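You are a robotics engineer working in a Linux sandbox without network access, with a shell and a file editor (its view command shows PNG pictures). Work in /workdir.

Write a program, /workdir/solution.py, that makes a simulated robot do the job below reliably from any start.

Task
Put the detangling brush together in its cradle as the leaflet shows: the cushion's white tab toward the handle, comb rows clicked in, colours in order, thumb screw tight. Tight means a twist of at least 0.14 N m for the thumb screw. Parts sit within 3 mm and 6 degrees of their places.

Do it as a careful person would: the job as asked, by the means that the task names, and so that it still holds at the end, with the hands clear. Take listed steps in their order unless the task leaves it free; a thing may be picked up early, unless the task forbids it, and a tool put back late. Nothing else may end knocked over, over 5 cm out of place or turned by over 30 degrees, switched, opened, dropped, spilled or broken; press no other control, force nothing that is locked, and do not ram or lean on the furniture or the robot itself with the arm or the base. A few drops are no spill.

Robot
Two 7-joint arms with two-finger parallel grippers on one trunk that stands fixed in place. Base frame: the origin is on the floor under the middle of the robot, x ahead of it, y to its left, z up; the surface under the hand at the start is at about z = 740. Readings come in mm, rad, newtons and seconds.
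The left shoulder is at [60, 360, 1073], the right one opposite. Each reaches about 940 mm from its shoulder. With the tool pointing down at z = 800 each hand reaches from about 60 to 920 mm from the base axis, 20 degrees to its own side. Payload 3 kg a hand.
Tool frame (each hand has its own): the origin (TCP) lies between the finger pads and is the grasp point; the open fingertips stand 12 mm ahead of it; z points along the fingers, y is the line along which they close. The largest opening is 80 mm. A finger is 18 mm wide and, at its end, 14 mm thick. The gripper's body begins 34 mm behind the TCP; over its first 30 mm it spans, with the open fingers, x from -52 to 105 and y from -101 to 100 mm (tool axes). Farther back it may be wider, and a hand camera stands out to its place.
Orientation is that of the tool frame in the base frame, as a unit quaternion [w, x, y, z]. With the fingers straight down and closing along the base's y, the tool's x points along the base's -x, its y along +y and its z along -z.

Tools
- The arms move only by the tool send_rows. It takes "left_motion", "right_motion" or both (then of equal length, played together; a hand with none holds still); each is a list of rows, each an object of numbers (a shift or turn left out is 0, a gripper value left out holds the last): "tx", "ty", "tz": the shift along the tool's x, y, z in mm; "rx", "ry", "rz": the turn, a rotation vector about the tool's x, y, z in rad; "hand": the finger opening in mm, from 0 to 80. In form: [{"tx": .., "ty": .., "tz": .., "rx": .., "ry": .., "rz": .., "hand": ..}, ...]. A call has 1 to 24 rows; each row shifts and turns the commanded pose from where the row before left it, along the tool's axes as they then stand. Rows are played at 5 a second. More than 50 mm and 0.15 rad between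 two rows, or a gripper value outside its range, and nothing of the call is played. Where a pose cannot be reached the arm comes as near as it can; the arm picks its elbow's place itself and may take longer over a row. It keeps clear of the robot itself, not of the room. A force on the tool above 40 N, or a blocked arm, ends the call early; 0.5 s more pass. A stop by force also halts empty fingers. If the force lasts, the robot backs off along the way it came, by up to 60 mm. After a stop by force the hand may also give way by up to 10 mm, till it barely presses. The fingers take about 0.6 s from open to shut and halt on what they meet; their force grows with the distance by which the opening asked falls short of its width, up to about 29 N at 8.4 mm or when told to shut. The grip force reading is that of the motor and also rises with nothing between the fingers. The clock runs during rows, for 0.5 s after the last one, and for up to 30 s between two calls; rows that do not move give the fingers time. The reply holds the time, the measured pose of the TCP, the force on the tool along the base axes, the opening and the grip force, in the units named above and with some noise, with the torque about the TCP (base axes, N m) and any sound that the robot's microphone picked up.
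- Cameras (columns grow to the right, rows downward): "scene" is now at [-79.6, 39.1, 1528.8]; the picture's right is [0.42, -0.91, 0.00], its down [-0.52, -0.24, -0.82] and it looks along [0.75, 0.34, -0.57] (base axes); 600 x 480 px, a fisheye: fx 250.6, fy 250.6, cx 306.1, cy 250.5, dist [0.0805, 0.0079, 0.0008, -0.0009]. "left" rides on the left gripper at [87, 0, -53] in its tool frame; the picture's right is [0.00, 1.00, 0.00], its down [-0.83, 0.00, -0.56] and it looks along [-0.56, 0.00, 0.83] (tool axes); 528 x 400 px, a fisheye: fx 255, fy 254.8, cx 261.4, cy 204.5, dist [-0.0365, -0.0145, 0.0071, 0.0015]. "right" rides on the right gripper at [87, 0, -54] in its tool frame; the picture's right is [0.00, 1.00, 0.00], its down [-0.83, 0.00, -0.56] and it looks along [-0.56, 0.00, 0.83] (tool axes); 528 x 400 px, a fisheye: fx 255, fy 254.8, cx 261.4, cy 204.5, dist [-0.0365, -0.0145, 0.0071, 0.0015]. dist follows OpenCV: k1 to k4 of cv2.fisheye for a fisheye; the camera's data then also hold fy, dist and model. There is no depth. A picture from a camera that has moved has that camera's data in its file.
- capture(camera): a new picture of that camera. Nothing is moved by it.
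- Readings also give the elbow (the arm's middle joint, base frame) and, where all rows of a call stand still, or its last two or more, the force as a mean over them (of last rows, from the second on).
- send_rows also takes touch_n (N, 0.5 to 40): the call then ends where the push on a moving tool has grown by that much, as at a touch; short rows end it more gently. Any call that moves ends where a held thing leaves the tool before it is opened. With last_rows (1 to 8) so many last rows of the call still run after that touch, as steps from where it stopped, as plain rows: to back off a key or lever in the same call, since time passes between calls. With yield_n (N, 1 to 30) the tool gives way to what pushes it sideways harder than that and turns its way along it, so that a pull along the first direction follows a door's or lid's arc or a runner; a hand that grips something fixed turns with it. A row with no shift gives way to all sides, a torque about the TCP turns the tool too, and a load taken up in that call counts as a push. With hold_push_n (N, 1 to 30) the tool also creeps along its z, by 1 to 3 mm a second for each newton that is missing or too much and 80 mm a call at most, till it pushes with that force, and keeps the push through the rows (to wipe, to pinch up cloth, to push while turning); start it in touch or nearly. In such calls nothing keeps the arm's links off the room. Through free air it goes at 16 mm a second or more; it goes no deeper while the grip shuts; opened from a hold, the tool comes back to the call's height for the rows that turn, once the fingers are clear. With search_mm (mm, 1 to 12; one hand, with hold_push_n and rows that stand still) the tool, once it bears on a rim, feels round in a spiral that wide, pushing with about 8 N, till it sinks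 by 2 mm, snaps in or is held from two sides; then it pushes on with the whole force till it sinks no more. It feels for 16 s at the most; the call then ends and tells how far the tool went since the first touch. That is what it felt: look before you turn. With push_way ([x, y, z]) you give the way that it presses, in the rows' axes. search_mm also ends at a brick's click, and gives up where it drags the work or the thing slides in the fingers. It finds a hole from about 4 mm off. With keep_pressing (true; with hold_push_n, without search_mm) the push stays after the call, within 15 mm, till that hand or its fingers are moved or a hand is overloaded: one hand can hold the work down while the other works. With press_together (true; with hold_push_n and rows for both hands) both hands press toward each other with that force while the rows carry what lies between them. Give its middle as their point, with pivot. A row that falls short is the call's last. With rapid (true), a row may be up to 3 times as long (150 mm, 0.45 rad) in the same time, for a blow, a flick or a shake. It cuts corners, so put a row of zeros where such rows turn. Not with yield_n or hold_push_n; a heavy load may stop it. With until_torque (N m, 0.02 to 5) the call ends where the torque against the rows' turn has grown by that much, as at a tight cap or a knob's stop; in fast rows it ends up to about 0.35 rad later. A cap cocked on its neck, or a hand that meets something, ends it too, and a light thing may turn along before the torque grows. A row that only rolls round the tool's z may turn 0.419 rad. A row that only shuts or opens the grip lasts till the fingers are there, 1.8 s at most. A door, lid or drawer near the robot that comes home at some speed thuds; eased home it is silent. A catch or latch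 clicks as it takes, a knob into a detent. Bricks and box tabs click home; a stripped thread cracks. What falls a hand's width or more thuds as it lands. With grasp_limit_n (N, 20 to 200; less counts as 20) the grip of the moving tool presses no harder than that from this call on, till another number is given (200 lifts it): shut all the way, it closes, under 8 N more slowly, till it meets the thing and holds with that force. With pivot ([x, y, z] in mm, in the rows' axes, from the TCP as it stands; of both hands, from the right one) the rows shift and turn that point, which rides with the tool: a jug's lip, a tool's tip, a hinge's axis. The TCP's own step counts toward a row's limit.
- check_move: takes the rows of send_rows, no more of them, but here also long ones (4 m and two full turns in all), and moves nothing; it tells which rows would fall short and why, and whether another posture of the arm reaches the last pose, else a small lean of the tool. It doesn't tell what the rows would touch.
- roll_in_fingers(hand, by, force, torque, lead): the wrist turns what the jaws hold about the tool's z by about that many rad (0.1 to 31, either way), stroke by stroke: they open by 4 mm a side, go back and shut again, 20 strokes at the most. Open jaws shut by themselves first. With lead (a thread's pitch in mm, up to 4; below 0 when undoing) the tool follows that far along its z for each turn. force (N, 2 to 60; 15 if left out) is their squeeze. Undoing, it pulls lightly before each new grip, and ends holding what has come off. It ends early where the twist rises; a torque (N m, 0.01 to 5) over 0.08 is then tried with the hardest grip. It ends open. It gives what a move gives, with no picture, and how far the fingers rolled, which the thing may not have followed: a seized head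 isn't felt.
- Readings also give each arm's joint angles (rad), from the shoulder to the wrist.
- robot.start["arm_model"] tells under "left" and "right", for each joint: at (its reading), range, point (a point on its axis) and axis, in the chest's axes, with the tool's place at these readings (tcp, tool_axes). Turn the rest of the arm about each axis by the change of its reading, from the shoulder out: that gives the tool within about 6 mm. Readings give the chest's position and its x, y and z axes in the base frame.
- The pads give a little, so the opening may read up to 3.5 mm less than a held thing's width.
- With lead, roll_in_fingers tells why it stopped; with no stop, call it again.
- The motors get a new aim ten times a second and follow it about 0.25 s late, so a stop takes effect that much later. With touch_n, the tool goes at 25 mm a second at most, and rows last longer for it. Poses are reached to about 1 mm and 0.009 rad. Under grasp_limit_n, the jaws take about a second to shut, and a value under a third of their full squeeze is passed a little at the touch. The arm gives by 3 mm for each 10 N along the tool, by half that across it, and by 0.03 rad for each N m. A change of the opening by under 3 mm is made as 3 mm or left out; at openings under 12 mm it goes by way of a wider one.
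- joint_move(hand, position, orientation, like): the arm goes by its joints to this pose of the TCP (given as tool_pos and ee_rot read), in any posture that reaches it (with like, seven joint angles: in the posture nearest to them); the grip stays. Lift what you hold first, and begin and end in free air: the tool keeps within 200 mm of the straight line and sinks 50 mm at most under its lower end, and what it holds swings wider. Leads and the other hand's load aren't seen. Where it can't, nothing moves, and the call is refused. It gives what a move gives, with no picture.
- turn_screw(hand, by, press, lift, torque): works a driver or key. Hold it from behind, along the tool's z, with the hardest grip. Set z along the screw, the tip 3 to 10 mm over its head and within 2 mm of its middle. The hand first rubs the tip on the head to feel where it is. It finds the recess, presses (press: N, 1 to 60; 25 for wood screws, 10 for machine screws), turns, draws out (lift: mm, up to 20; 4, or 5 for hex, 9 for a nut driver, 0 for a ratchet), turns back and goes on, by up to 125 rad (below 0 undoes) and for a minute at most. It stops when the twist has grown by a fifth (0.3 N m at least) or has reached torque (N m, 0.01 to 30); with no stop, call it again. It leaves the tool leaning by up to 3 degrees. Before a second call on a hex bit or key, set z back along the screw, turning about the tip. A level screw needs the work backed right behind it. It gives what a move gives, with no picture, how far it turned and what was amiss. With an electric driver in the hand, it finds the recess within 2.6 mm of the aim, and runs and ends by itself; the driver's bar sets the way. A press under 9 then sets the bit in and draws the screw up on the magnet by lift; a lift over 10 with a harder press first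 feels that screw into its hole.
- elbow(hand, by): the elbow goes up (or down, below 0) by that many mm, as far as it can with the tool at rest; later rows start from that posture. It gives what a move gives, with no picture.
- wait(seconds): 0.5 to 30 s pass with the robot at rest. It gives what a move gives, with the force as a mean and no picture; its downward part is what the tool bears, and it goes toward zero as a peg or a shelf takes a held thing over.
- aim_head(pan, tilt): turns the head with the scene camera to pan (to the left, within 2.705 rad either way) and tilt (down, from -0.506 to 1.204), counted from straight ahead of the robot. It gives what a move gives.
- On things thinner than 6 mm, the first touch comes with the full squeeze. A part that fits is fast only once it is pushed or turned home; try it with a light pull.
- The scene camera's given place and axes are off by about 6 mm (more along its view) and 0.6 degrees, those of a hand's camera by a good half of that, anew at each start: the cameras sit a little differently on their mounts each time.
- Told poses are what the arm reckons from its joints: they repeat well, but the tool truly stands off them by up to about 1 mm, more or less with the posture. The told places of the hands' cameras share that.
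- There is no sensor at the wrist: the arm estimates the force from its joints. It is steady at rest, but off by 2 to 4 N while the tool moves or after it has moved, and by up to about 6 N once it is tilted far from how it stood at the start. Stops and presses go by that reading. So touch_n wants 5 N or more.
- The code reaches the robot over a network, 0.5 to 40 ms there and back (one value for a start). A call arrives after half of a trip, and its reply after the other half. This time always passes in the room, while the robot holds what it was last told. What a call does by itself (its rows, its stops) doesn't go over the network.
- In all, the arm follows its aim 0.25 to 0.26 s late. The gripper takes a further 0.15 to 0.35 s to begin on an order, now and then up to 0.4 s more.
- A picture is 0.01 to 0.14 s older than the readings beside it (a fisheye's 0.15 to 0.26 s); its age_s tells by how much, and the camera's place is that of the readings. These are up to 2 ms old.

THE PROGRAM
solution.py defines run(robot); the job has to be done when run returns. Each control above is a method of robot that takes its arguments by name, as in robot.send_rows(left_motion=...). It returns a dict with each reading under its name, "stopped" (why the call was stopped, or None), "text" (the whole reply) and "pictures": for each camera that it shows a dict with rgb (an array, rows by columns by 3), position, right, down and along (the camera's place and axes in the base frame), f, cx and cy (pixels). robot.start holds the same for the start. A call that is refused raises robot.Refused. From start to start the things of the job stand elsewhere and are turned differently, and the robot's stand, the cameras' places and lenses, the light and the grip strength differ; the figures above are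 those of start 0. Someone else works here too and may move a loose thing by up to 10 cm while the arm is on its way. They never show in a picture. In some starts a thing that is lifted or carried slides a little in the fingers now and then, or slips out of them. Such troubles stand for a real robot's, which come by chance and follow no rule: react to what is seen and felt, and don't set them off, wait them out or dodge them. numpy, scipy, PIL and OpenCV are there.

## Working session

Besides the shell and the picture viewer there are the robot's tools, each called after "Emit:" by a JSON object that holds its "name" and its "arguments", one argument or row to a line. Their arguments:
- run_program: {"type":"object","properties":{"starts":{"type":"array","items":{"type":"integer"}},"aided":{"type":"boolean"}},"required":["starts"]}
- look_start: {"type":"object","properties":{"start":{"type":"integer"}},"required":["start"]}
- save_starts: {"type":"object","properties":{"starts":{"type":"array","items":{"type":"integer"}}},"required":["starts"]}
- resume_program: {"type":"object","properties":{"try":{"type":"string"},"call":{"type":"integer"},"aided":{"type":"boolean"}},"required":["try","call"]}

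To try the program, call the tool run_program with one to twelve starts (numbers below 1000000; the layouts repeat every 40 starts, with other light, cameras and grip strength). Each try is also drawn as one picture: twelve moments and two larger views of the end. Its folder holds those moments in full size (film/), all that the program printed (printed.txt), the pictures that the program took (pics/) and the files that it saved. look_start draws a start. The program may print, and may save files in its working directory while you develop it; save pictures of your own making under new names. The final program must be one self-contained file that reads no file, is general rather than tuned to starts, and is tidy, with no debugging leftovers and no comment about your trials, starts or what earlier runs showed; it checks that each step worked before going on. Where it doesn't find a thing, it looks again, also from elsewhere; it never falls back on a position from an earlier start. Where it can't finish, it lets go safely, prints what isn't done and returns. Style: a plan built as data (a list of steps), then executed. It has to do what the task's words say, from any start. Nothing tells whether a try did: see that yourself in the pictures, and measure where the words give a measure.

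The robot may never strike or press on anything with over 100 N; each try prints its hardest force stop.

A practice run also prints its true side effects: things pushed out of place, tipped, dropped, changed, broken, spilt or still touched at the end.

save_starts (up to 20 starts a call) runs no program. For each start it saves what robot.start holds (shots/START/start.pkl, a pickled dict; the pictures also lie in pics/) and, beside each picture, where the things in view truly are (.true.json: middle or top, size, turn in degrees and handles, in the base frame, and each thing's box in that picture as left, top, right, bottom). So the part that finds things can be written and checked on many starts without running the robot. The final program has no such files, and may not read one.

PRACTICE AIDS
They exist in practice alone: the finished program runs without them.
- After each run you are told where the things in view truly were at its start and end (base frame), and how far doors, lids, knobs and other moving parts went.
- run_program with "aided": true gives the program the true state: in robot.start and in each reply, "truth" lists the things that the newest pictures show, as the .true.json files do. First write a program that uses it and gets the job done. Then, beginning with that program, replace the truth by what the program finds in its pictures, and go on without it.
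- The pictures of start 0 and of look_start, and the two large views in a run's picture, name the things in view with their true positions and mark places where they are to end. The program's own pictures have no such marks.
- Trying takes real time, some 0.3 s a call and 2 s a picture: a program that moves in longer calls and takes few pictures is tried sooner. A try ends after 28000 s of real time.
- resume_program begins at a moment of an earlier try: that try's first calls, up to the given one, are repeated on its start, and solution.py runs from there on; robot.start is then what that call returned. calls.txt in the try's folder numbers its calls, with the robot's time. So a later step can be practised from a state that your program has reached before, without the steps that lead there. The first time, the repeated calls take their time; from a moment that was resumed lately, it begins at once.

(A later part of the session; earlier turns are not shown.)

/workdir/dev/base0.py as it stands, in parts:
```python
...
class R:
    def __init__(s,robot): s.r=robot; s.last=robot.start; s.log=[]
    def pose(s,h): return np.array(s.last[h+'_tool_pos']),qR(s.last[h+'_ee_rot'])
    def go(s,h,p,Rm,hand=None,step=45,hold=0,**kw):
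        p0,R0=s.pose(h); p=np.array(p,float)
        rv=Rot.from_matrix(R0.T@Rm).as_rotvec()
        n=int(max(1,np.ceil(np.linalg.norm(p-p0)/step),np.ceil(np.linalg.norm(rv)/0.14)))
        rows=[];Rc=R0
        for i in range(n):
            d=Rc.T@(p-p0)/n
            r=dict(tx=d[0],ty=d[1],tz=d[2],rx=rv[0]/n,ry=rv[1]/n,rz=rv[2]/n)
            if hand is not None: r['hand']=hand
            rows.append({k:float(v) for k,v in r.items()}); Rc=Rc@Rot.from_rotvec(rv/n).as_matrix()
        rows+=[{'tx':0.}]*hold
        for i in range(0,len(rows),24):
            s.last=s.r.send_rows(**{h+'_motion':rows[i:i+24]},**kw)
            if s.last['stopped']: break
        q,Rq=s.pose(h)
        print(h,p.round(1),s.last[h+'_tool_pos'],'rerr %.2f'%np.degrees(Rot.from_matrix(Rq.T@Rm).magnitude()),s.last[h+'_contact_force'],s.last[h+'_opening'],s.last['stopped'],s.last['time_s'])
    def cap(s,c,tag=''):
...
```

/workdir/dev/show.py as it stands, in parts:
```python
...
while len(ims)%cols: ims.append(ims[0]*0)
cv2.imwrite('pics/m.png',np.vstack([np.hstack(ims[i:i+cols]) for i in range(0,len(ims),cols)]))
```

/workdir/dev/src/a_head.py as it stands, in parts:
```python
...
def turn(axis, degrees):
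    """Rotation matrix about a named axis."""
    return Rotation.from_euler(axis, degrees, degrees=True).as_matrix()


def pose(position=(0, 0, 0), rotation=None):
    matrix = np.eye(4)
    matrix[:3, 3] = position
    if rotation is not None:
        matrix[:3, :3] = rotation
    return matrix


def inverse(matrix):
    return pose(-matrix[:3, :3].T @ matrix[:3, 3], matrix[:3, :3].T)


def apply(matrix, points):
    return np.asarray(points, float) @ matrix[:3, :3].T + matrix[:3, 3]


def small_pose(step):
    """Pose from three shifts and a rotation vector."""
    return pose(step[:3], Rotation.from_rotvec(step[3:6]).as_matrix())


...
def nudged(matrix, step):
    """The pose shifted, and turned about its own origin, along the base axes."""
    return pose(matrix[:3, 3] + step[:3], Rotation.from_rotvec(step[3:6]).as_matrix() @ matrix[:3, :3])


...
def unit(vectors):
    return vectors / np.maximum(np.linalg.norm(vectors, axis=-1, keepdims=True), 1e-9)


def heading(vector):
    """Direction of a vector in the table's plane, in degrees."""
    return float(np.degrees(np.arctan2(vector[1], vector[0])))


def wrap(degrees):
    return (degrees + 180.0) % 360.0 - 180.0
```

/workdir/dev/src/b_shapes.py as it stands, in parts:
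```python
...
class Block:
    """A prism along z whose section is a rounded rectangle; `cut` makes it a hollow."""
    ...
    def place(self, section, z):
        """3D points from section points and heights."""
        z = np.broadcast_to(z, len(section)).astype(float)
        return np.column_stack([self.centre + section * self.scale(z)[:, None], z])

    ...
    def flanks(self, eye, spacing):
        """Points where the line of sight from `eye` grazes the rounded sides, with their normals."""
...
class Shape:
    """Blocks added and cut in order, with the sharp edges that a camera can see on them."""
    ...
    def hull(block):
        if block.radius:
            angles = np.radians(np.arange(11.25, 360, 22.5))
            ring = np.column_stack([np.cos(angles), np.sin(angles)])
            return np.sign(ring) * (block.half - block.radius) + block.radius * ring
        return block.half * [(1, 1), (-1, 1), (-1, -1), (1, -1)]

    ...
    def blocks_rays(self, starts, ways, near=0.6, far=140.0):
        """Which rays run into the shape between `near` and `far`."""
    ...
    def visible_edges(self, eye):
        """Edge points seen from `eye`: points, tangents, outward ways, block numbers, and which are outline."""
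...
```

```bash
cd /workdir; cat > dev/src/d_vision.py <<'E'

# ---------------------------------------------------------------- pictures

WOOD = np.array([188.0, 156.0, 112.0])      # every picture is balanced so that the table has this colour

# tone: middle and half width of the hue, then the ranges of saturation and value
TONES = {
    'red': (3, 11, (0.42, 1.5), (0.12, 2.0)),
    'orange': (24, 9, (0.64, 1.5), (0.42, 2.0)),
    'yellow': (49, 9, (0.48, 1.5), (0.20, 2.0)),
    'green': (112, 40, (0.22, 1.5), (0.10, 2.0)),
    'blue': (213, 32, (0.22, 1.5), (0.12, 2.0)),
    'pink': (-20, 16, (0.24, 0.75), (0.15, 2.0)),
    'purple': (277, 30, (0.14, 1.5), (0.08, 2.0)),
    'brown': (21, 8, (0.30, 0.80), (0.05, 0.62)),
    'black': (0, 400, (-1.0, 0.32), (-1.0, 0.40)),
    'white': (0, 400, (-1.0, 0.23), (0.45, 2.0)),
    'steel': (0, 400, (-1.0, 0.30), (0.10, 2.0)),
    'wood': (34, 9, (0.20, 0.68), (0.25, 2.0)),
}


def ramp(values, width):
    return np.clip(values / width + 0.5, 0, 1)


def sample(image, pixels):
    """Values of an image at fractional pixels."""
    flat = pixels.reshape(1, -1, 2).astype(np.float32)
    parts = [cv2.remap(image, flat[:, start:start + 30000], None, cv2.INTER_LINEAR, borderMode=cv2.BORDER_REPLICATE)[0]
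             for start in range(0, flat.shape[1], 30000)]
    return np.concatenate(parts).reshape(pixels.shape[:-1] + image.shape[2:])


def finger_blocks(opening, margin=0.0):
    """The two fingers in the tool frame; they widen toward the gripper's body."""
    return [Block((0, side * (opening / 2 + inset + thick / 2)), (wide + 2 * margin, thick + 2 * margin),
                  (low, high + margin))
            for side in (-1, 1)
            for wide, inset, thick, low, high in ((18, 0, 14, -8, 12), (20, 0, 20, -18, -8), (21, 2, 26, -40, -18))]


class View:
    """One picture of a hand camera. `mount` is that camera's correction, shared by all its views."""

    def __init__(self, picture, tool, opening, mount):
        self.lens = picture
        self.tool, self.opening, self.mount = tool, opening, mount
        axes = np.column_stack([picture['right'], picture['down'], picture['along']])
        self.told = pose(picture['position'], Rotation.from_matrix(axes).as_matrix())
        self.clear = self.clear_pixels()
        self.rgb = self.balanced(np.asarray(picture['rgb'], np.float32))
        self.hsv = cv2.cvtColor(cv2.GaussianBlur(self.rgb, (0, 0), 0.6) / 255, cv2.COLOR_RGB2HSV)
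        self.smooth = cv2.GaussianBlur(np.sqrt(self.rgb + 6) * 16, (0, 0), 0.6)
        self.maps = {}

    def camera(self, mount=None):
        return self.told @ small_pose(self.mount if mount is None else mount)

    def project(self, points, mount=None):
        local = apply(inverse(self.camera(mount)), points)
        spread = np.maximum(np.hypot(local[..., 0], local[..., 1]), 1e-9)
        angle = np.minimum(np.arctan2(spread, local[..., 2]), 1.5)
        bent = angle * np.polyval([*self.lens['dist'][::-1], 1.0], angle ** 2) / spread
        return np.stack([self.lens['cx'] + self.lens['f'] * bent * local[..., 0],
                         self.lens['cy'] + self.lens['fy'] * bent * local[..., 1]], -1)

    def ground(self, pixels, height):
        """Where the rays through these pixels meet a level plane."""
        flat = (np.asarray(pixels, float) - (self.lens['cx'], self.lens['cy'])) / (self.lens['f'], self.lens['fy'])
        bent = np.maximum(np.linalg.norm(flat, axis=-1, keepdims=True), 1e-9)
        angle = bent
        for _ in range(5):
            angle = bent / np.polyval([*self.lens['dist'][::-1], 1.0], angle ** 2)
        camera = self.camera()
        rays = np.concatenate([flat / bent * np.sin(angle), np.cos(angle)], -1) @ camera[:3, :3].T
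        return camera[:3, 3] + rays * (height - camera[2, 3]) / np.minimum(rays[..., 2:], -1e-3)

    def paint(self, image, corners, value=1):
        """Fill the outlines of convex bodies, each given by its corners in the base frame."""
        for points in corners:
            pixels = np.clip(self.project(points), -2000, 2000)
            cv2.fillConvexPoly(image, cv2.convexHull(np.round(pixels * 16).astype(np.int32)), value, shift=4)
        return image

    def clear_pixels(self):
        """1 where the picture shows the room and not the lens's rim, the gripper or its fingers."""
        rows, columns = self.lens['rgb'].shape[:2]
        v, u = np.mgrid[:rows, :columns]
        u, v = (u - self.lens['cx']) / self.lens['f'], (v - self.lens['cy']) / self.lens['f']
        clear = ((np.hypot(u, v) < 0.99) & (v < 0.66 - 0.28 * u ** 2)).astype(np.uint8)
        fingers = [np.vstack([block.place(Shape.hull(block), z) for z in (block.low, block.high)])
                   for block in finger_blocks(self.opening, 0.6)]
        return self.paint(clear, [apply(self.tool, corners) for corners in fingers], 0)

    def balanced(self, rgb):
        hsv = cv2.cvtColor(rgb / 255, cv2.COLOR_RGB2HSV)
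        wood = (self.clear > 0) & (np.abs(hsv[..., 0] - 36) < 11) & (np.abs(hsv[..., 1] - 0.42) < 0.2) & (hsv[..., 2] > 0.25)
        return rgb * (WOOD / np.median(rgb[wood], axis=0)).astype(np.float32) if wood.sum() > 2000 else rgb

    def likeness(self, tone):
        """From 0 to 1, how much each pixel has this tone."""
        if tone not in self.maps:
            hue, width, (pale, vivid), (dark, bright) = TONES[tone]
            h, s, v = cv2.split(self.hsv)
            self.maps[tone] = (ramp(width - np.abs(wrap(h - hue)), 6) * ramp(s - pale, 0.12) * ramp(vivid - s, 0.12)
                               * ramp(v - dark, 0.12) * ramp(bright - v, 0.12)).astype(np.float32)
        return self.maps[tone]

    def shows(self, pixels):
        inside = ((pixels > 1) & (pixels < np.array(self.clear.shape[::-1]) - 2)).all(-1)
        return inside & (sample(self.clear, pixels) > 0)


class Thing:
    """A shape at a pose. `slack` is how far a fit may move it: three shifts, three turns (base axes)."""

    def __init__(self, shape, where, slack=None):
        self.shape, self.pose = shape, where
        self.slack = None if slack is None else np.array(slack, float)
        self.support = 0.0

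    def corners(self):
        return [apply(self.pose, points) for points in self.shape.corners]

    def distance(self, points):
        return self.shape.distance(apply(inverse(self.pose), points))

    def hides(self, points, eye):
        local = inverse(self.pose)
        starts = apply(local, points)
        return self.shape.blocks_rays(starts, unit(apply(local, eye) - starts), near=1.0)


def match_edges(view, thing, others, reach):
    """Look across each visible edge of a thing for the step in the picture.

    Returns the edge points (own frame), their normals and found places in the picture, and a weight each.
    """
    eye = view.camera()[:3, 3]
    points, tangents, across, owner, rim = thing.shape.visible_edges(apply(inverse(thing.pose), eye))
    world = apply(thing.pose, points)
    pixels = view.project(world)
    along = unit(view.project(apply(thing.pose, points + 0.2 * tangents)) - pixels)
    normals = along[:, ::-1] * (1, -1)
    outward = view.project(apply(thing.pose, points + 0.2 * across)) - pixels
    normals *= np.where((normals * outward).sum(1) < 0, -1, 1)[:, None]
    keep = view.shows(pixels + 2 * normals) & view.shows(pixels - 2 * normals)
    for other in others:
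        keep[keep] = ~other.hides(world[keep], eye)
    points, pixels, along, normals, owner, rim = (c[keep] for c in (points, pixels, along, normals, owner, rim))
    if not len(points):
        return points, normals, pixels, np.zeros(0)

    offsets = np.arange(-reach - 2.5, reach + 2.6, 0.5)
    grid = (pixels[:, None, None] + offsets[None, :, None, None] * normals[:, None, None]
            + np.array([-1.0, 0, 1])[None, None, :, None] * along[:, None, None])
    profile = sample(view.smooth, grid).mean(2)
    step = np.linalg.norm(profile[:, 2:] - profile[:, :-2], axis=2)
    tones = np.array([block.tone for block in thing.shape.blocks])[owner]
    like = np.zeros(profile.shape[:2])
    for tone in set(tones):
        like[tones == tone] = sample(view.likeness(tone), grid[tones == tone]).mean(2)
    before, middle, after = step[:, 2:-4], step[:, 3:-3], step[:, 4:-2]
    inner, outer = like[:, :-8], like[:, 8:]
    fits = np.where(rim[:, None], np.clip(inner - outer, 0, 1) + 0.05 * inner, 0.5 * np.maximum(inner, outer) + 0.05)
    places = offsets[4:-4]
    score = ((middle >= before) & (middle > after)) * middle / (middle + 12) * fits
    best = (score * np.exp(-0.5 * (places / reach) ** 2)).argmax(1)
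    pick = np.arange(len(best)), best
    bend = np.minimum(before[pick] - 2 * middle[pick] + after[pick], -1e-6)
    found = places[best] + 0.25 * np.clip((before[pick] - after[pick]) / bend, -1, 1)
    return points, normals, pixels + found[:, None] * normals, score[pick]


def fit(things, views, others=(), reaches=(6, 3, 2, 1.5), mount_slack=None):
    """Move things till their edges lie on those in the views; with `mount_slack`, the camera's mount too.

    Each thing's `support` then tells the share of its visible edges that the pictures bear out.
    """
    starts = [thing.pose for thing in things]
    mount = views[0].mount
    slack = np.concatenate([thing.slack for thing in things] + ([mount_slack] if mount_slack else []))
    state = np.zeros(len(slack))
    if mount_slack:
        state[-6:] = mount
    probes = np.diag([0.01] * 3 + [1e-4] * 3)
    for reach in reaches:
        matches = [(index, view, match_edges(view, thing, [o for o in (*things, *others) if o is not thing], reach))
                   for index, thing in enumerate(things) for view in views]
        matches = [match for match in matches if len(match[2][0])]
        for _ in range(3):
            matrix, vector = np.diag(slack ** -2.0), -state / slack ** 2
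            borne = np.zeros((len(things), 2))
            for index, view, (points, normals, found, weight) in matches:
                own = slice(6 * index, 6 * index + 6)

                def misses(step=0.0, shift=0.0):
                    placed = apply(nudged(starts[index], state[own] + step), points)
                    return ((view.project(placed, view.mount + shift) - found) * normals).sum(1)

                miss = misses()
                slopes = np.zeros((len(miss), len(slack)))
                slopes[:, own] = np.column_stack([(misses(step=p) - miss) / p.sum() for p in probes])
                if mount_slack:
                    slopes[:, -6:] = np.column_stack([(misses(shift=p) - miss) / p.sum() for p in probes])
                trust = weight / (1 + (miss / (0.4 * reach)) ** 2) ** 2
                matrix += slopes.T @ (slopes * trust[:, None])
                vector -= slopes.T @ (miss * trust)
                borne[index] += ((weight > 0.08) & (np.abs(miss) < 1.0)).sum(), len(miss)
            state += np.linalg.solve(matrix, vector)
            if mount_slack:
                mount[:] = state[-6:]
        for index, thing in enumerate(things):
            thing.pose = nudged(starts[index], state[6 * index:6 * index + 6])
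            thing.support = borne[index, 0] / max(borne[index, 1], 20)

E
cat > dev/lib.py <<'E'
"""dev helpers: loads the source parts into one namespace"""
import glob,pickle,json,sys,os
import numpy as np, cv2
ROOT=os.path.dirname(os.path.abspath(__file__))
for f in sorted(glob.glob(ROOT+'/src/*.py')):
    exec(compile(open(f).read(),f,'exec'),globals())
def tool_of(read,h):
    q=read[h+'_ee_rot']; return pose(read[h+'_tool_pos'],Rotation.from_quat([q[1],q[2],q[3],q[0]]).as_matrix())
def view_of(e,mount):
    return View(e['pic'],tool_of(e['read'],e['cam']),e['read'][e['cam']+'_opening'],mount)
def overlay(view,things,others=(),sc=4,pad=15,crop=None,size=None,found=False):
    pts=[]
    for t in things:
        P,N,F,W=match_edges(view,t,[o for o in (*things,*others) if o is not t],1.5)
        if len(P): pts.append(np.column_stack([view.project(apply(t.pose,P)),F,W]))
    pts=np.vstack(pts) if pts else np.array([[264,200,264,200,0.]])
    if crop is None:
        lo=np.maximum(pts[:,:2].min(0)-pad,0).astype(int); hi=np.minimum(pts[:,:2].max(0)+pad,[527,399]).astype(int)
    else: lo,hi=np.array(crop[:2]),np.array(crop[2:])
    if size: sc=min(size[0]/(hi-lo)[0],size[1]/(hi-lo)[1])
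    im=np.clip(view.rgb[lo[1]:hi[1],lo[0]:hi[0],::-1],0,255).astype(np.uint8)
    im=cv2.resize(im,None,fx=sc,fy=sc,interpolation=cv2.INTER_CUBIC)
    for u,v,fu,fv,w in pts:
        ok=w>0.08 and np.hypot(u-fu,v-fv)<1
        cv2.circle(im,(int(((u-lo[0]+.5)*sc-.5)*8),int(((v-lo[1]+.5)*sc-.5)*8)),10,(0,255,0) if ok else (255,255,0) if w<=0.08 else (0,0,255),-1,cv2.LINE_AA,3)
    if size:
        o=np.zeros((size[1],size[0],3),np.uint8); im=im[:size[1],:size[0]]; o[:im.shape[0],:im.shape[1]]=im; im=o
    return im
def sheet(ims,cols,path='pics/m.png',labels=None):
    ims=[i.copy() for i in ims]
    if labels:
        for i,l in zip(ims,labels): cv2.putText(i,str(l),(3,14),0,0.45,(0,0,0),3); cv2.putText(i,str(l),(3,14),0,0.45,(255,255,255),1)
    while len(ims)%cols: ims.append(ims[0]*0)
    cv2.imwrite(path,np.vstack([np.hstack(ims[i:i+cols]) for i in range(0,len(ims),cols)]))
E
cat > dev/geofit.py <<'E'
import sys; sys.path.insert(0,'dev')
from lib import *
L=pickle.load(open('dev/geo0.pkl','rb'))
mount=np.zeros(6)
V=[view_of(e,mount) for e in L]
def back(p):
    return [Block((0,0),(p['L'],p['W']),(8,p['top']),p['r'],'purple'),
      Block((p['nc'],0),(p['nl'],p['nw']),(8,p['ntop']),0,'purple'),
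      Block((p['hc'],0),(p['hl'],p['hw']),(8,p['htop']),10,'purple'),
      Block((p['pc'],0),(p['pl'],p['pw']),(p['floor'],30),0,'purple',True),
      Block((p['tc'],0),(10,p['tw']),(p['tfloor'],30),0,'purple',True),
      Block((p['sx'],0),(p['sd'],p['sd']),(9,30),p['sd']/2,'purple',True)]
pb=dict(L=104,W=56,top=22,r=9,nc=68,nl=34,nw=24,ntop=22,hc=110,hl=110,hw=24,htop=23,pc=0,pl=89,pw=46,floor=15,tc=44.5,tw=17,tfloor=17,sx=66,sd=5.5)
def base(p): return [Block((p['c'],0),(p['L'],p['W']),(0,p['h']),0,'brown')]
pc=dict(c=27,L=196,W=86,h=8)
def rack(p): return [Block((0,0),(p['L'],p['W']),(0,p['h']),0,'brown')]+[Block((i*p['pitch']+s*p['off'],0),(p['t'],p['wl']),(1,p['wh']),0,'brown') for i in range(-2,3) for s in(-1,1)]
pr=dict(L=182,W=52,h=4,pitch=35,off=6.2,t=4,wl=30,wh=12)
def holder(p): return [Block((0,0),(p['D'],p['D']),(0,p['h']),p['D']/2,'brown'),Block((0,0),(p['d'],p['d']),(1,40),p['d']/2,'brown',True)]
ph=dict(D=25,h=22,d=6)
def cushion(p): return [Block((0,0),(p['L'],p['W']),(0,p['h1']),0,'black'),Block((0,0),(p['L2'],p['W2']),(1,p['h2']),0,'black'),Block((p['tc'],0),(6,p['tw']),(p['t0'],p['t1']),0,'white')]+[Block((i*p['pitch'],0),(p['sw'],p['sl']),(3,30),0,'black',True) for i in range(-2,3)]
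pcu=dict(L=88,W=45,h1=6,L2=84,W2=41,h2=12,tc=45,tw=15,t0=2,t1=6,pitch=16.5,sw=8,sl=33)
def frame(p): return [Block((0,0),(p['L'],p['W']),(0,p['h']),p['r'],'white'),Block((p['tc'],0),(30,p['tw']),(0,p['th']),0,'white'),Block((p['pc'],0),(p['pl'],p['pw']),(-5,30),0,'white',True),Block((p['sx'],0),(p['sd'],p['sd']),(-5,30),p['sd']/2,'white',True)]
pf=dict(L=104,W=56,h=8,r=9,tc=62,tw=22,th=8,pc=0,pl=85,pw=42,sx=66,sd=6)
def comb(tone):
    return lambda p:[Block((0,0),(p['fw'],p['fl']),(p['z0'],p['z1']+1),0,tone),Block((0,0),(p['sw'],p['sl']),(p['z1'],p['z2']),0,tone)]+[Block((0,(i-2.5)*p['pitch']),(p['td'],p['td']),(p['z2']-1,p['z3']),p['td']/2,tone,taper=p['tap']) for i in range(6)]
pco=dict(fw=7,fl=32,z0=-16.5,z1=-7.5,z2=-0.5,z3=16.5,sw=9,sl=37,pitch=6.2,td=3.6,tap=0.7)
def screw(p): return [Block((0,0),(p['D'],p['D']),(p['z1'],p['z2']),p['D']/2,'pink'),Block((0,0),(p['d'],p['d']),(p['z0'],p['z1']+1),p['d']/2,'steel')]
ps=dict(D=22,z1=2,z2=14,z0=-14,d=5)
flat=[5,5,.01,1e-4,1e-4,.1]; free=[5,5,5,.1,.1,.1]
def lying(c,yaw): return pose(c,turn('z',yaw)@turn('y',90))
def along(c,yaw,d): return pose(np.array(c)+turn('z',yaw)@[d,0,0],turn('z',yaw))
M={
'back':(back,pb,along([591,-88,740],-90,-56.5),flat,range(0,12)),
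'base':(base,pc,along([591,-88,740],-90,-56.5),flat,[0,1,2,3,4,5,8,9,10,11,21,22]),
'rack':(rack,pr,pose([711,-68,740],turn('z',-90)),flat,[0,1,8,11,21,22,23,26]),
'holder':(holder,ph,pose([696,-199,740]),flat,[21,22,23,26,27,28,29]),
'cushion':(cushion,pcu,along([453,118,740],-83,-2),flat,[12,13,14,15]),
'frame':(frame,pf,along([675,88,740],-16,-12.5),flat,[17,18,19,20]),
'green':(comb('green'),pco,lying([755,-263,744.5],-103+180+13),[5,5,.01,.1,.1,.3],[26,27,28,29]),
'screw':(screw,ps,lying([767,-190,751],9),[5,5,.01,.1,.1,.3],[26,27,28,29]),
}
if __name__=='__main__':
    T={k:Thing(Shape(f(p)),P,s) for k,(f,p,P,s,vs) in M.items()}
    fit([T['back'],T['base']],V[:12],mount_slack=[5,5,5,.01,.01,.01],reaches=(10,8,6,4,3,2))
    print(mount.round(4))
    ims=[]
    for k,(f,p,P,s,vs) in M.items():
        if k not in('back','base'): fit([T[k]],[V[i] for i in vs],reaches=(10,8,6,4,3,2))
        print(k,T[k].pose[:3,3].round(2),T[k].support)
        ims+=[overlay(V[i],[T[k]],size=(400,300)) for i in list(vs)[:2]]
    sheet(ims,4)
E
time python3 dev/geofit.py
```

```text
[-4.1460e-01 -1.0492e+00  2.3180e+00 -6.0000e-04  1.2000e-03 -3.0000e-04]
back [590.47 -31.56 739.99] 0.5545454545454546
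base [590.96 -31.19 740.01] 0.6713395638629284
rack [710.83 -65.94 740.  ] 0.580632008154944
holder [ 695.68 -201.41  740.  ] 0.4380952380952381
cushion [452.55 119.48 740.  ] 0.6401209677419355
frame [662.82  91.94 740.  ] 0.7331042382588774
green [ 754.64 -262.09  744.5 ] 0.5830078125
screw [ 765.64 -189.62  751.  ] 0.4409937888198758
real	0m3.447s
user	0m3.278s
sys	0m0.356s
```

View /workdir/pics/m.png

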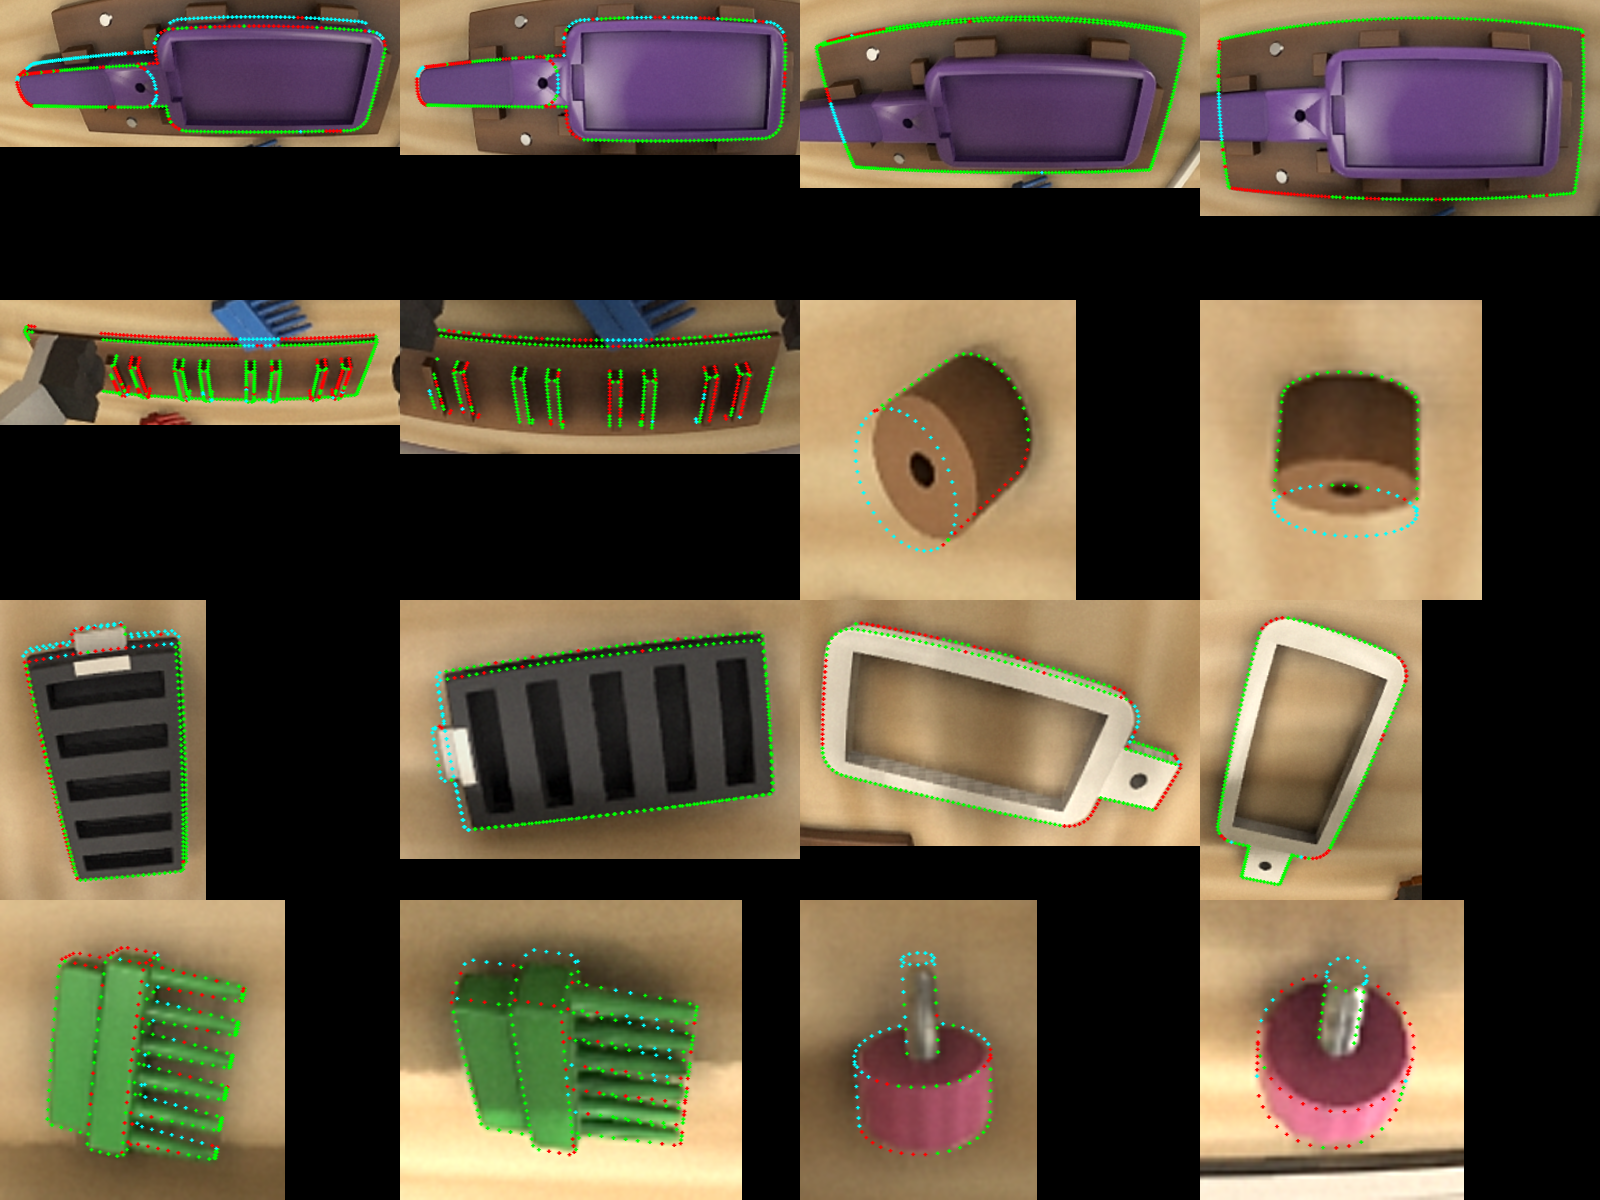

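```bash
cd /workdir; cat > dev/geofit.py <<'E'
import sys; sys.path.insert(0,'dev')
from lib import *
from scipy.spatial import cKDTree
L=pickle.load(open('dev/geo0.pkl','rb'))
mount=np.zeros(6)
V=[view_of(e,mount) for e in L]
def back(p):
    return [Block((0,0),(p['L'],p['W']),(p['bot'],p['top']),p['r'],'purple'),
      Block((68,0),(36,p['nw']),(p['bot'],p['top']),0,'purple'),
      Block(((70+p['he'])/2,0),(p['he']-70,p['hw']),(p['bot'],p['top']),10,'purple'),
      Block((p['pc'],0),(p['pl'],p['pw']),(p['floor'],p['top']),0,'purple',True),
      Block((p['tc'],0),(10,p['tw']),(p['floor']+2,p['top']),0,'purple',True),
      Block((p['sx'],0),(p['sd'],p['sd']),(9,p['top']),p['sd']/2,'purple',True)]
pb=dict(L=103,W=56,top=22,bot=10,r=9,nw=24,he=164,hw=24,pc=0,pl=89,pw=46,floor=15,tc=44.5,tw=17,sx=66,sd=5.5)
def base(p): return [Block((0,0),(p['L'],p['W']),(0,p['h']),0,'brown')]
pc=dict(L=196,W=86,h=8)
def rack(p): return [Block((0,0),(p['L'],p['W']),(0,p['h']),0,'brown')]+[Block((i*p['pitch']+s*p['off'],0),(p['t'],p['wl']),(1,p['wh']),0,'brown') for i in range(-2,3) for s in(-1,1)]
pr=dict(L=182,W=52,h=4,pitch=35.5,off=6.2,t=4,wl=30,wh=12)
def holder(p): return [Block((0,0),(p['D'],p['D']),(0,p['h']),p['D']/2,'brown'),Block((0,0),(p['d'],p['d']),(1,p['h']),p['d']/2,'brown',True)]
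ph=dict(D=25,h=18,d=6)
def cushion(p): return [Block((0,0),(p['L'],p['W']),(0,p['h1']),0,'black'),Block((0,0),(p['L2'],p['W2']),(1,p['h2']),0,'black'),Block((p['tc'],0),(6,p['tw']),(p['t0'],p['t1']),0,'white')]+[Block((i*p['pitch'],0),(p['sw'],p['sl']),(3,p['h2']),0,'black',True) for i in range(-2,3)]
pcu=dict(L=87,W=45,h1=6,L2=83,W2=41,h2=12,tc=45,tw=15,t0=2,t1=6,pitch=16,sw=8,sl=33)
def frame(p): return [Block((0,0),(p['L'],p['W']),(0,p['h']),p['r'],'white'),Block((p['tc'],0),(30,p['tw']),(0,p['h']),0,'white'),Block((p['pc'],0),(p['pl'],p['pw']),(0,p['h']),0,'white',True),Block((p['sx'],0),(p['sd'],p['sd']),(0,p['h']),p['sd']/2,'white',True)]
pf=dict(L=103,W=56,h=8,r=9,tc=62,tw=22,pc=0,pl=85,pw=42,sx=66,sd=6)
def comb(tone):
    return lambda p:[Block((0,0),(p['fw'],p['fl']),(p['z0'],p['z1']+1),0,tone),Block((0,0),(p['sw'],p['sl']),(p['z1'],p['z2']),0,tone)]+[Block((0,(i-2.5)*p['pitch']),(p['td'],p['td']),(p['z2']-1,p['z3']),p['td']/2,tone,taper=p['tap']) for i in range(6)]
pco=dict(fw=7,fl=32,z0=-16.5,z1=-7.5,z2=-0.5,z3=16.5,sw=9,sl=36,pitch=6.0,td=3.4,tap=0.7)
def screw(p): return [Block((0,0),(p['D'],p['D']),(p['z1'],p['z2']),p['D']/2,'pink'),Block((0,0),(p['d'],p['d']),(p['z0'],p['z1']+1),p['d']/2,'steel')]
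ps=dict(D=21,z1=2,z2=14,z0=-13,d=5)
flat=[5,5,.001,1e-5,1e-5,.1]
def lying(c,yaw): return pose(c,turn('z',yaw)@turn('y',90))
def along(c,yaw,d): return pose(np.array(c)+turn('z',yaw)@[d,0,0],turn('z',yaw))
M={
'back':[back,pb,along([591,-88,740],-90,-56.5),flat,range(0,12)],
'base':[base,pc,along([591,-88,740],-90,-30),flat,[0,1,2,3,4,5,8,9,10,11,21,22]],
'rack':[rack,pr,pose([711,-66,740],turn('z',-90)),flat,[0,1,8,11,21,22,23,26]],
'holder':[holder,ph,pose([696,-201,740]),flat,[21,22,23,26,27,28,29]],
'cushion':[cushion,pcu,along([453,118,740],-83,-2),flat,[12,13,14,15]],
'frame':[frame,pf,along([675,88,740],-16,-12.5),flat,[17,18,19,20]],
'green':[comb('green'),pco,lying([755,-263,744.5],-103+180+13),[5,5,2,.1,.1,.3],[26,27,28,29]],
'blue':[comb('blue'),pco,lying([663,-33,744.5],119),[5,5,2,.1,.1,.3],[0,1,3,4,5,8,9,10,11,21,22]],
'screw':[screw,ps,lying([767,-190,751],9),[5,5,2,.1,.1,.3],[26,27,28,29]],
}
def joint(M,V,mount,reaches,free_mount=True,psig=1.0):
    dicts=[]; [dicts.append(m[1]) for m in M.values() if not any(m[1] is d for d in dicts)]
    idx={}; n=6
    for d in dicts:
        for k in d: idx[id(d),k]=n; n+=1
    pi={}
    for k in M: pi[k]=n; n+=6
    for reach in reaches:
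        A=np.eye(n)*1e-6; b=np.zeros(n)
        A[:6,:6]+=np.diag(np.array([5,5,5,.02,.02,.02] if free_mount else [1e-5]*6)**-2.)
        for i in idx.values(): A[i,i]+=psig**-2
        T={k:Thing(Shape(m[0](m[1])),m[2],m[3]) for k,m in M.items()}
        for k,(f,p,P,s,vs) in M.items():
            A[pi[k]:pi[k]+6,pi[k]:pi[k]+6]+=np.diag(np.array(s)**-2.)
            pert={q:Shape(f({**p,q:p[q]+1e-3})) for q in p}
            for vi in vs:
                v=V[vi]; pts,N,F,W=match_edges(v,T[k],[t for j,t in T.items() if j!=k],reach)
                if not len(pts): continue
                res=lambda pts,P=P,dm=0:((v.project(apply(P,pts),mount+dm)-F)*N).sum(1)
                r=res(pts); J=np.zeros((len(r),n)); pr=np.diag([.01]*3+[1e-4]*3)
                for j in range(6):
                    J[:,j]=(res(pts,dm=pr[j])-r)/pr[j,j]; J[:,pi[k]+j]=(res(pts,nudged(P,pr[j]))-r)/pr[j,j]
                eye=apply(inverse(P),v.camera()[:3,3])
                for q,S in pert.items():
                    c=np.vstack([S.points]+[bl.flanks(eye,2.0)[0] for bl in S.blocks if bl.radius and not bl.cut])
                    d,ii=cKDTree(c).query(pts); J[:,idx[id(p),q]]=np.where(d<.02,(res(c[ii])-r)/1e-3,0)
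                w=W/(1+(r/(.4*reach))**2)**2
                A+=J.T@(J*w[:,None]); b-=J.T@(r*w)
        x=np.linalg.solve(A,b); mount+=x[:6]
        for d in dicts:
            for k in d: d[k]+=x[idx[id(d),k]]
        for k in M: M[k][2]=nudged(M[k][2],x[pi[k]:pi[k]+6])
    for d in dicts: print({k:round(float(v),2) for k,v in d.items()})
    print('mount',mount.round(4))
if __name__=='__main__':
    T={k:Thing(Shape(f(p)),P,s) for k,(f,p,P,s,vs) in M.items()}
    fit([T['back'],T['base']],V[:12],mount_slack=[5,5,5,.01,.01,.01],reaches=(10,8,6,4,3,2))
    for k,(f,p,P,s,vs) in M.items():
        if k not in('back','base'): fit([T[k]],[V[i] for i in vs],reaches=(10,8,6,4,3,2))
        M[k][2]=T[k].pose
    joint(M,V,mount,(4,4,3,3,2,2,2,1.5,1.5,1.5))
    ims=[]
    for k,(f,p,P,s,vs) in M.items():
        t=Thing(Shape(f(p)),P,s); fit([t],[V[i] for i in vs],reaches=(1.5,))
        print(k,P[:3,3].round(2),round(heading(P[:3,1])-90,2),P[2,:3].round(3),round(t.support,2))
        if k not in('base',): ims+=[overlay(V[i],[t],size=(530,330)) for i in (list(vs)[1:3] if k in('back','cushion','screw') else [list(vs)[-1] if k!='blue' else 11])]
    sheet(ims,3)
E
time python3 dev/geofit.py
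```

```text
{'L': 103.24, 'W': 55.32, 'top': 21.38, 'bot': 8.61, 'r': 10.11, 'nw': 23.53, 'he': 164.61, 'hw': 23.09, 'pc': 0.17, 'pl': 87.98, 'pw': 45.95, 'floor': 15.0, 'tc': 44.09, 'tw': 17.19, 'sx': 64.25, 'sd': 5.1}
{'L': 196.03, 'W': 87.44, 'h': 7.04}
{'L': 183.35, 'W': 51.78, 'h': 3.09, 'pitch': 35.96, 'off': 6.18, 't': 3.95, 'wl': 29.56, 'wh': 10.35}
{'D': 25.9, 'h': 16.68, 'd': 5.91}
{'L': 86.81, 'W': 44.72, 'h1': 4.17, 'L2': 81.99, 'W2': 40.93, 'h2': 11.37, 'tc': 45.03, 'tw': 14.36, 't0': 2.51, 't1': 4.0, 'pitch': 16.04, 'sw': 7.78, 'sl': 32.81}
{'L': 104.09, 'W': 56.02, 'h': 7.13, 'r': 10.51, 'tc': 62.0, 'tw': 21.87, 'pc': 0.03, 'pl': 83.47, 'pw': 42.06, 'sx': 64.13, 'sd': 6.44}
{'fw': 6.13, 'fl': 31.46, 'z0': -16.44, 'z1': -7.44, 'z2': -0.05, 'z3': 15.92, 'sw': 7.89, 'sl': 36.36, 'pitch': 6.59, 'td': 3.92, 'tap': 0.65}
{'D': 20.63, 'z1': 1.8, 'z2': 13.94, 'z0': -12.73, 'd': 4.38}
mount [-3.8730e-01 -1.4954e+00  2.4862e+00  1.4000e-03  5.0000e-04  1.4000e-03]
back [590.53 -31.22 740.  ] -90.1 [0. 0. 1.] 0.86
base [590.46 -57.9  740.  ] -90.1 [-0. -0.  1.] 0.86
rack [710.64 -66.29 740.  ] -90.09 [-0. -0.  1.] 0.91
holder [ 695.58 -201.12  740.  ] 4.63 [-0. -0.  1.] 0.96
cushion [452.16 120.54 740.  ] -83.0 [-0. -0.  1.] 0.93
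frame [662.53  92.04 740.  ] -15.91 [-0. -0.  1.] 0.72
green [ 754.34 -261.93  744.25] 76.98 [-1.     0.     0.009] 0.8
blue [662.09 -32.17 744.09] -240.95 [-1.    -0.001 -0.003] 0.79
screw [ 766.32 -189.5   749.88] 11.17 [-0.998  0.028  0.051] 0.58
real	0m15.312s
user	0m25.863s
sys	0m0.240s
```

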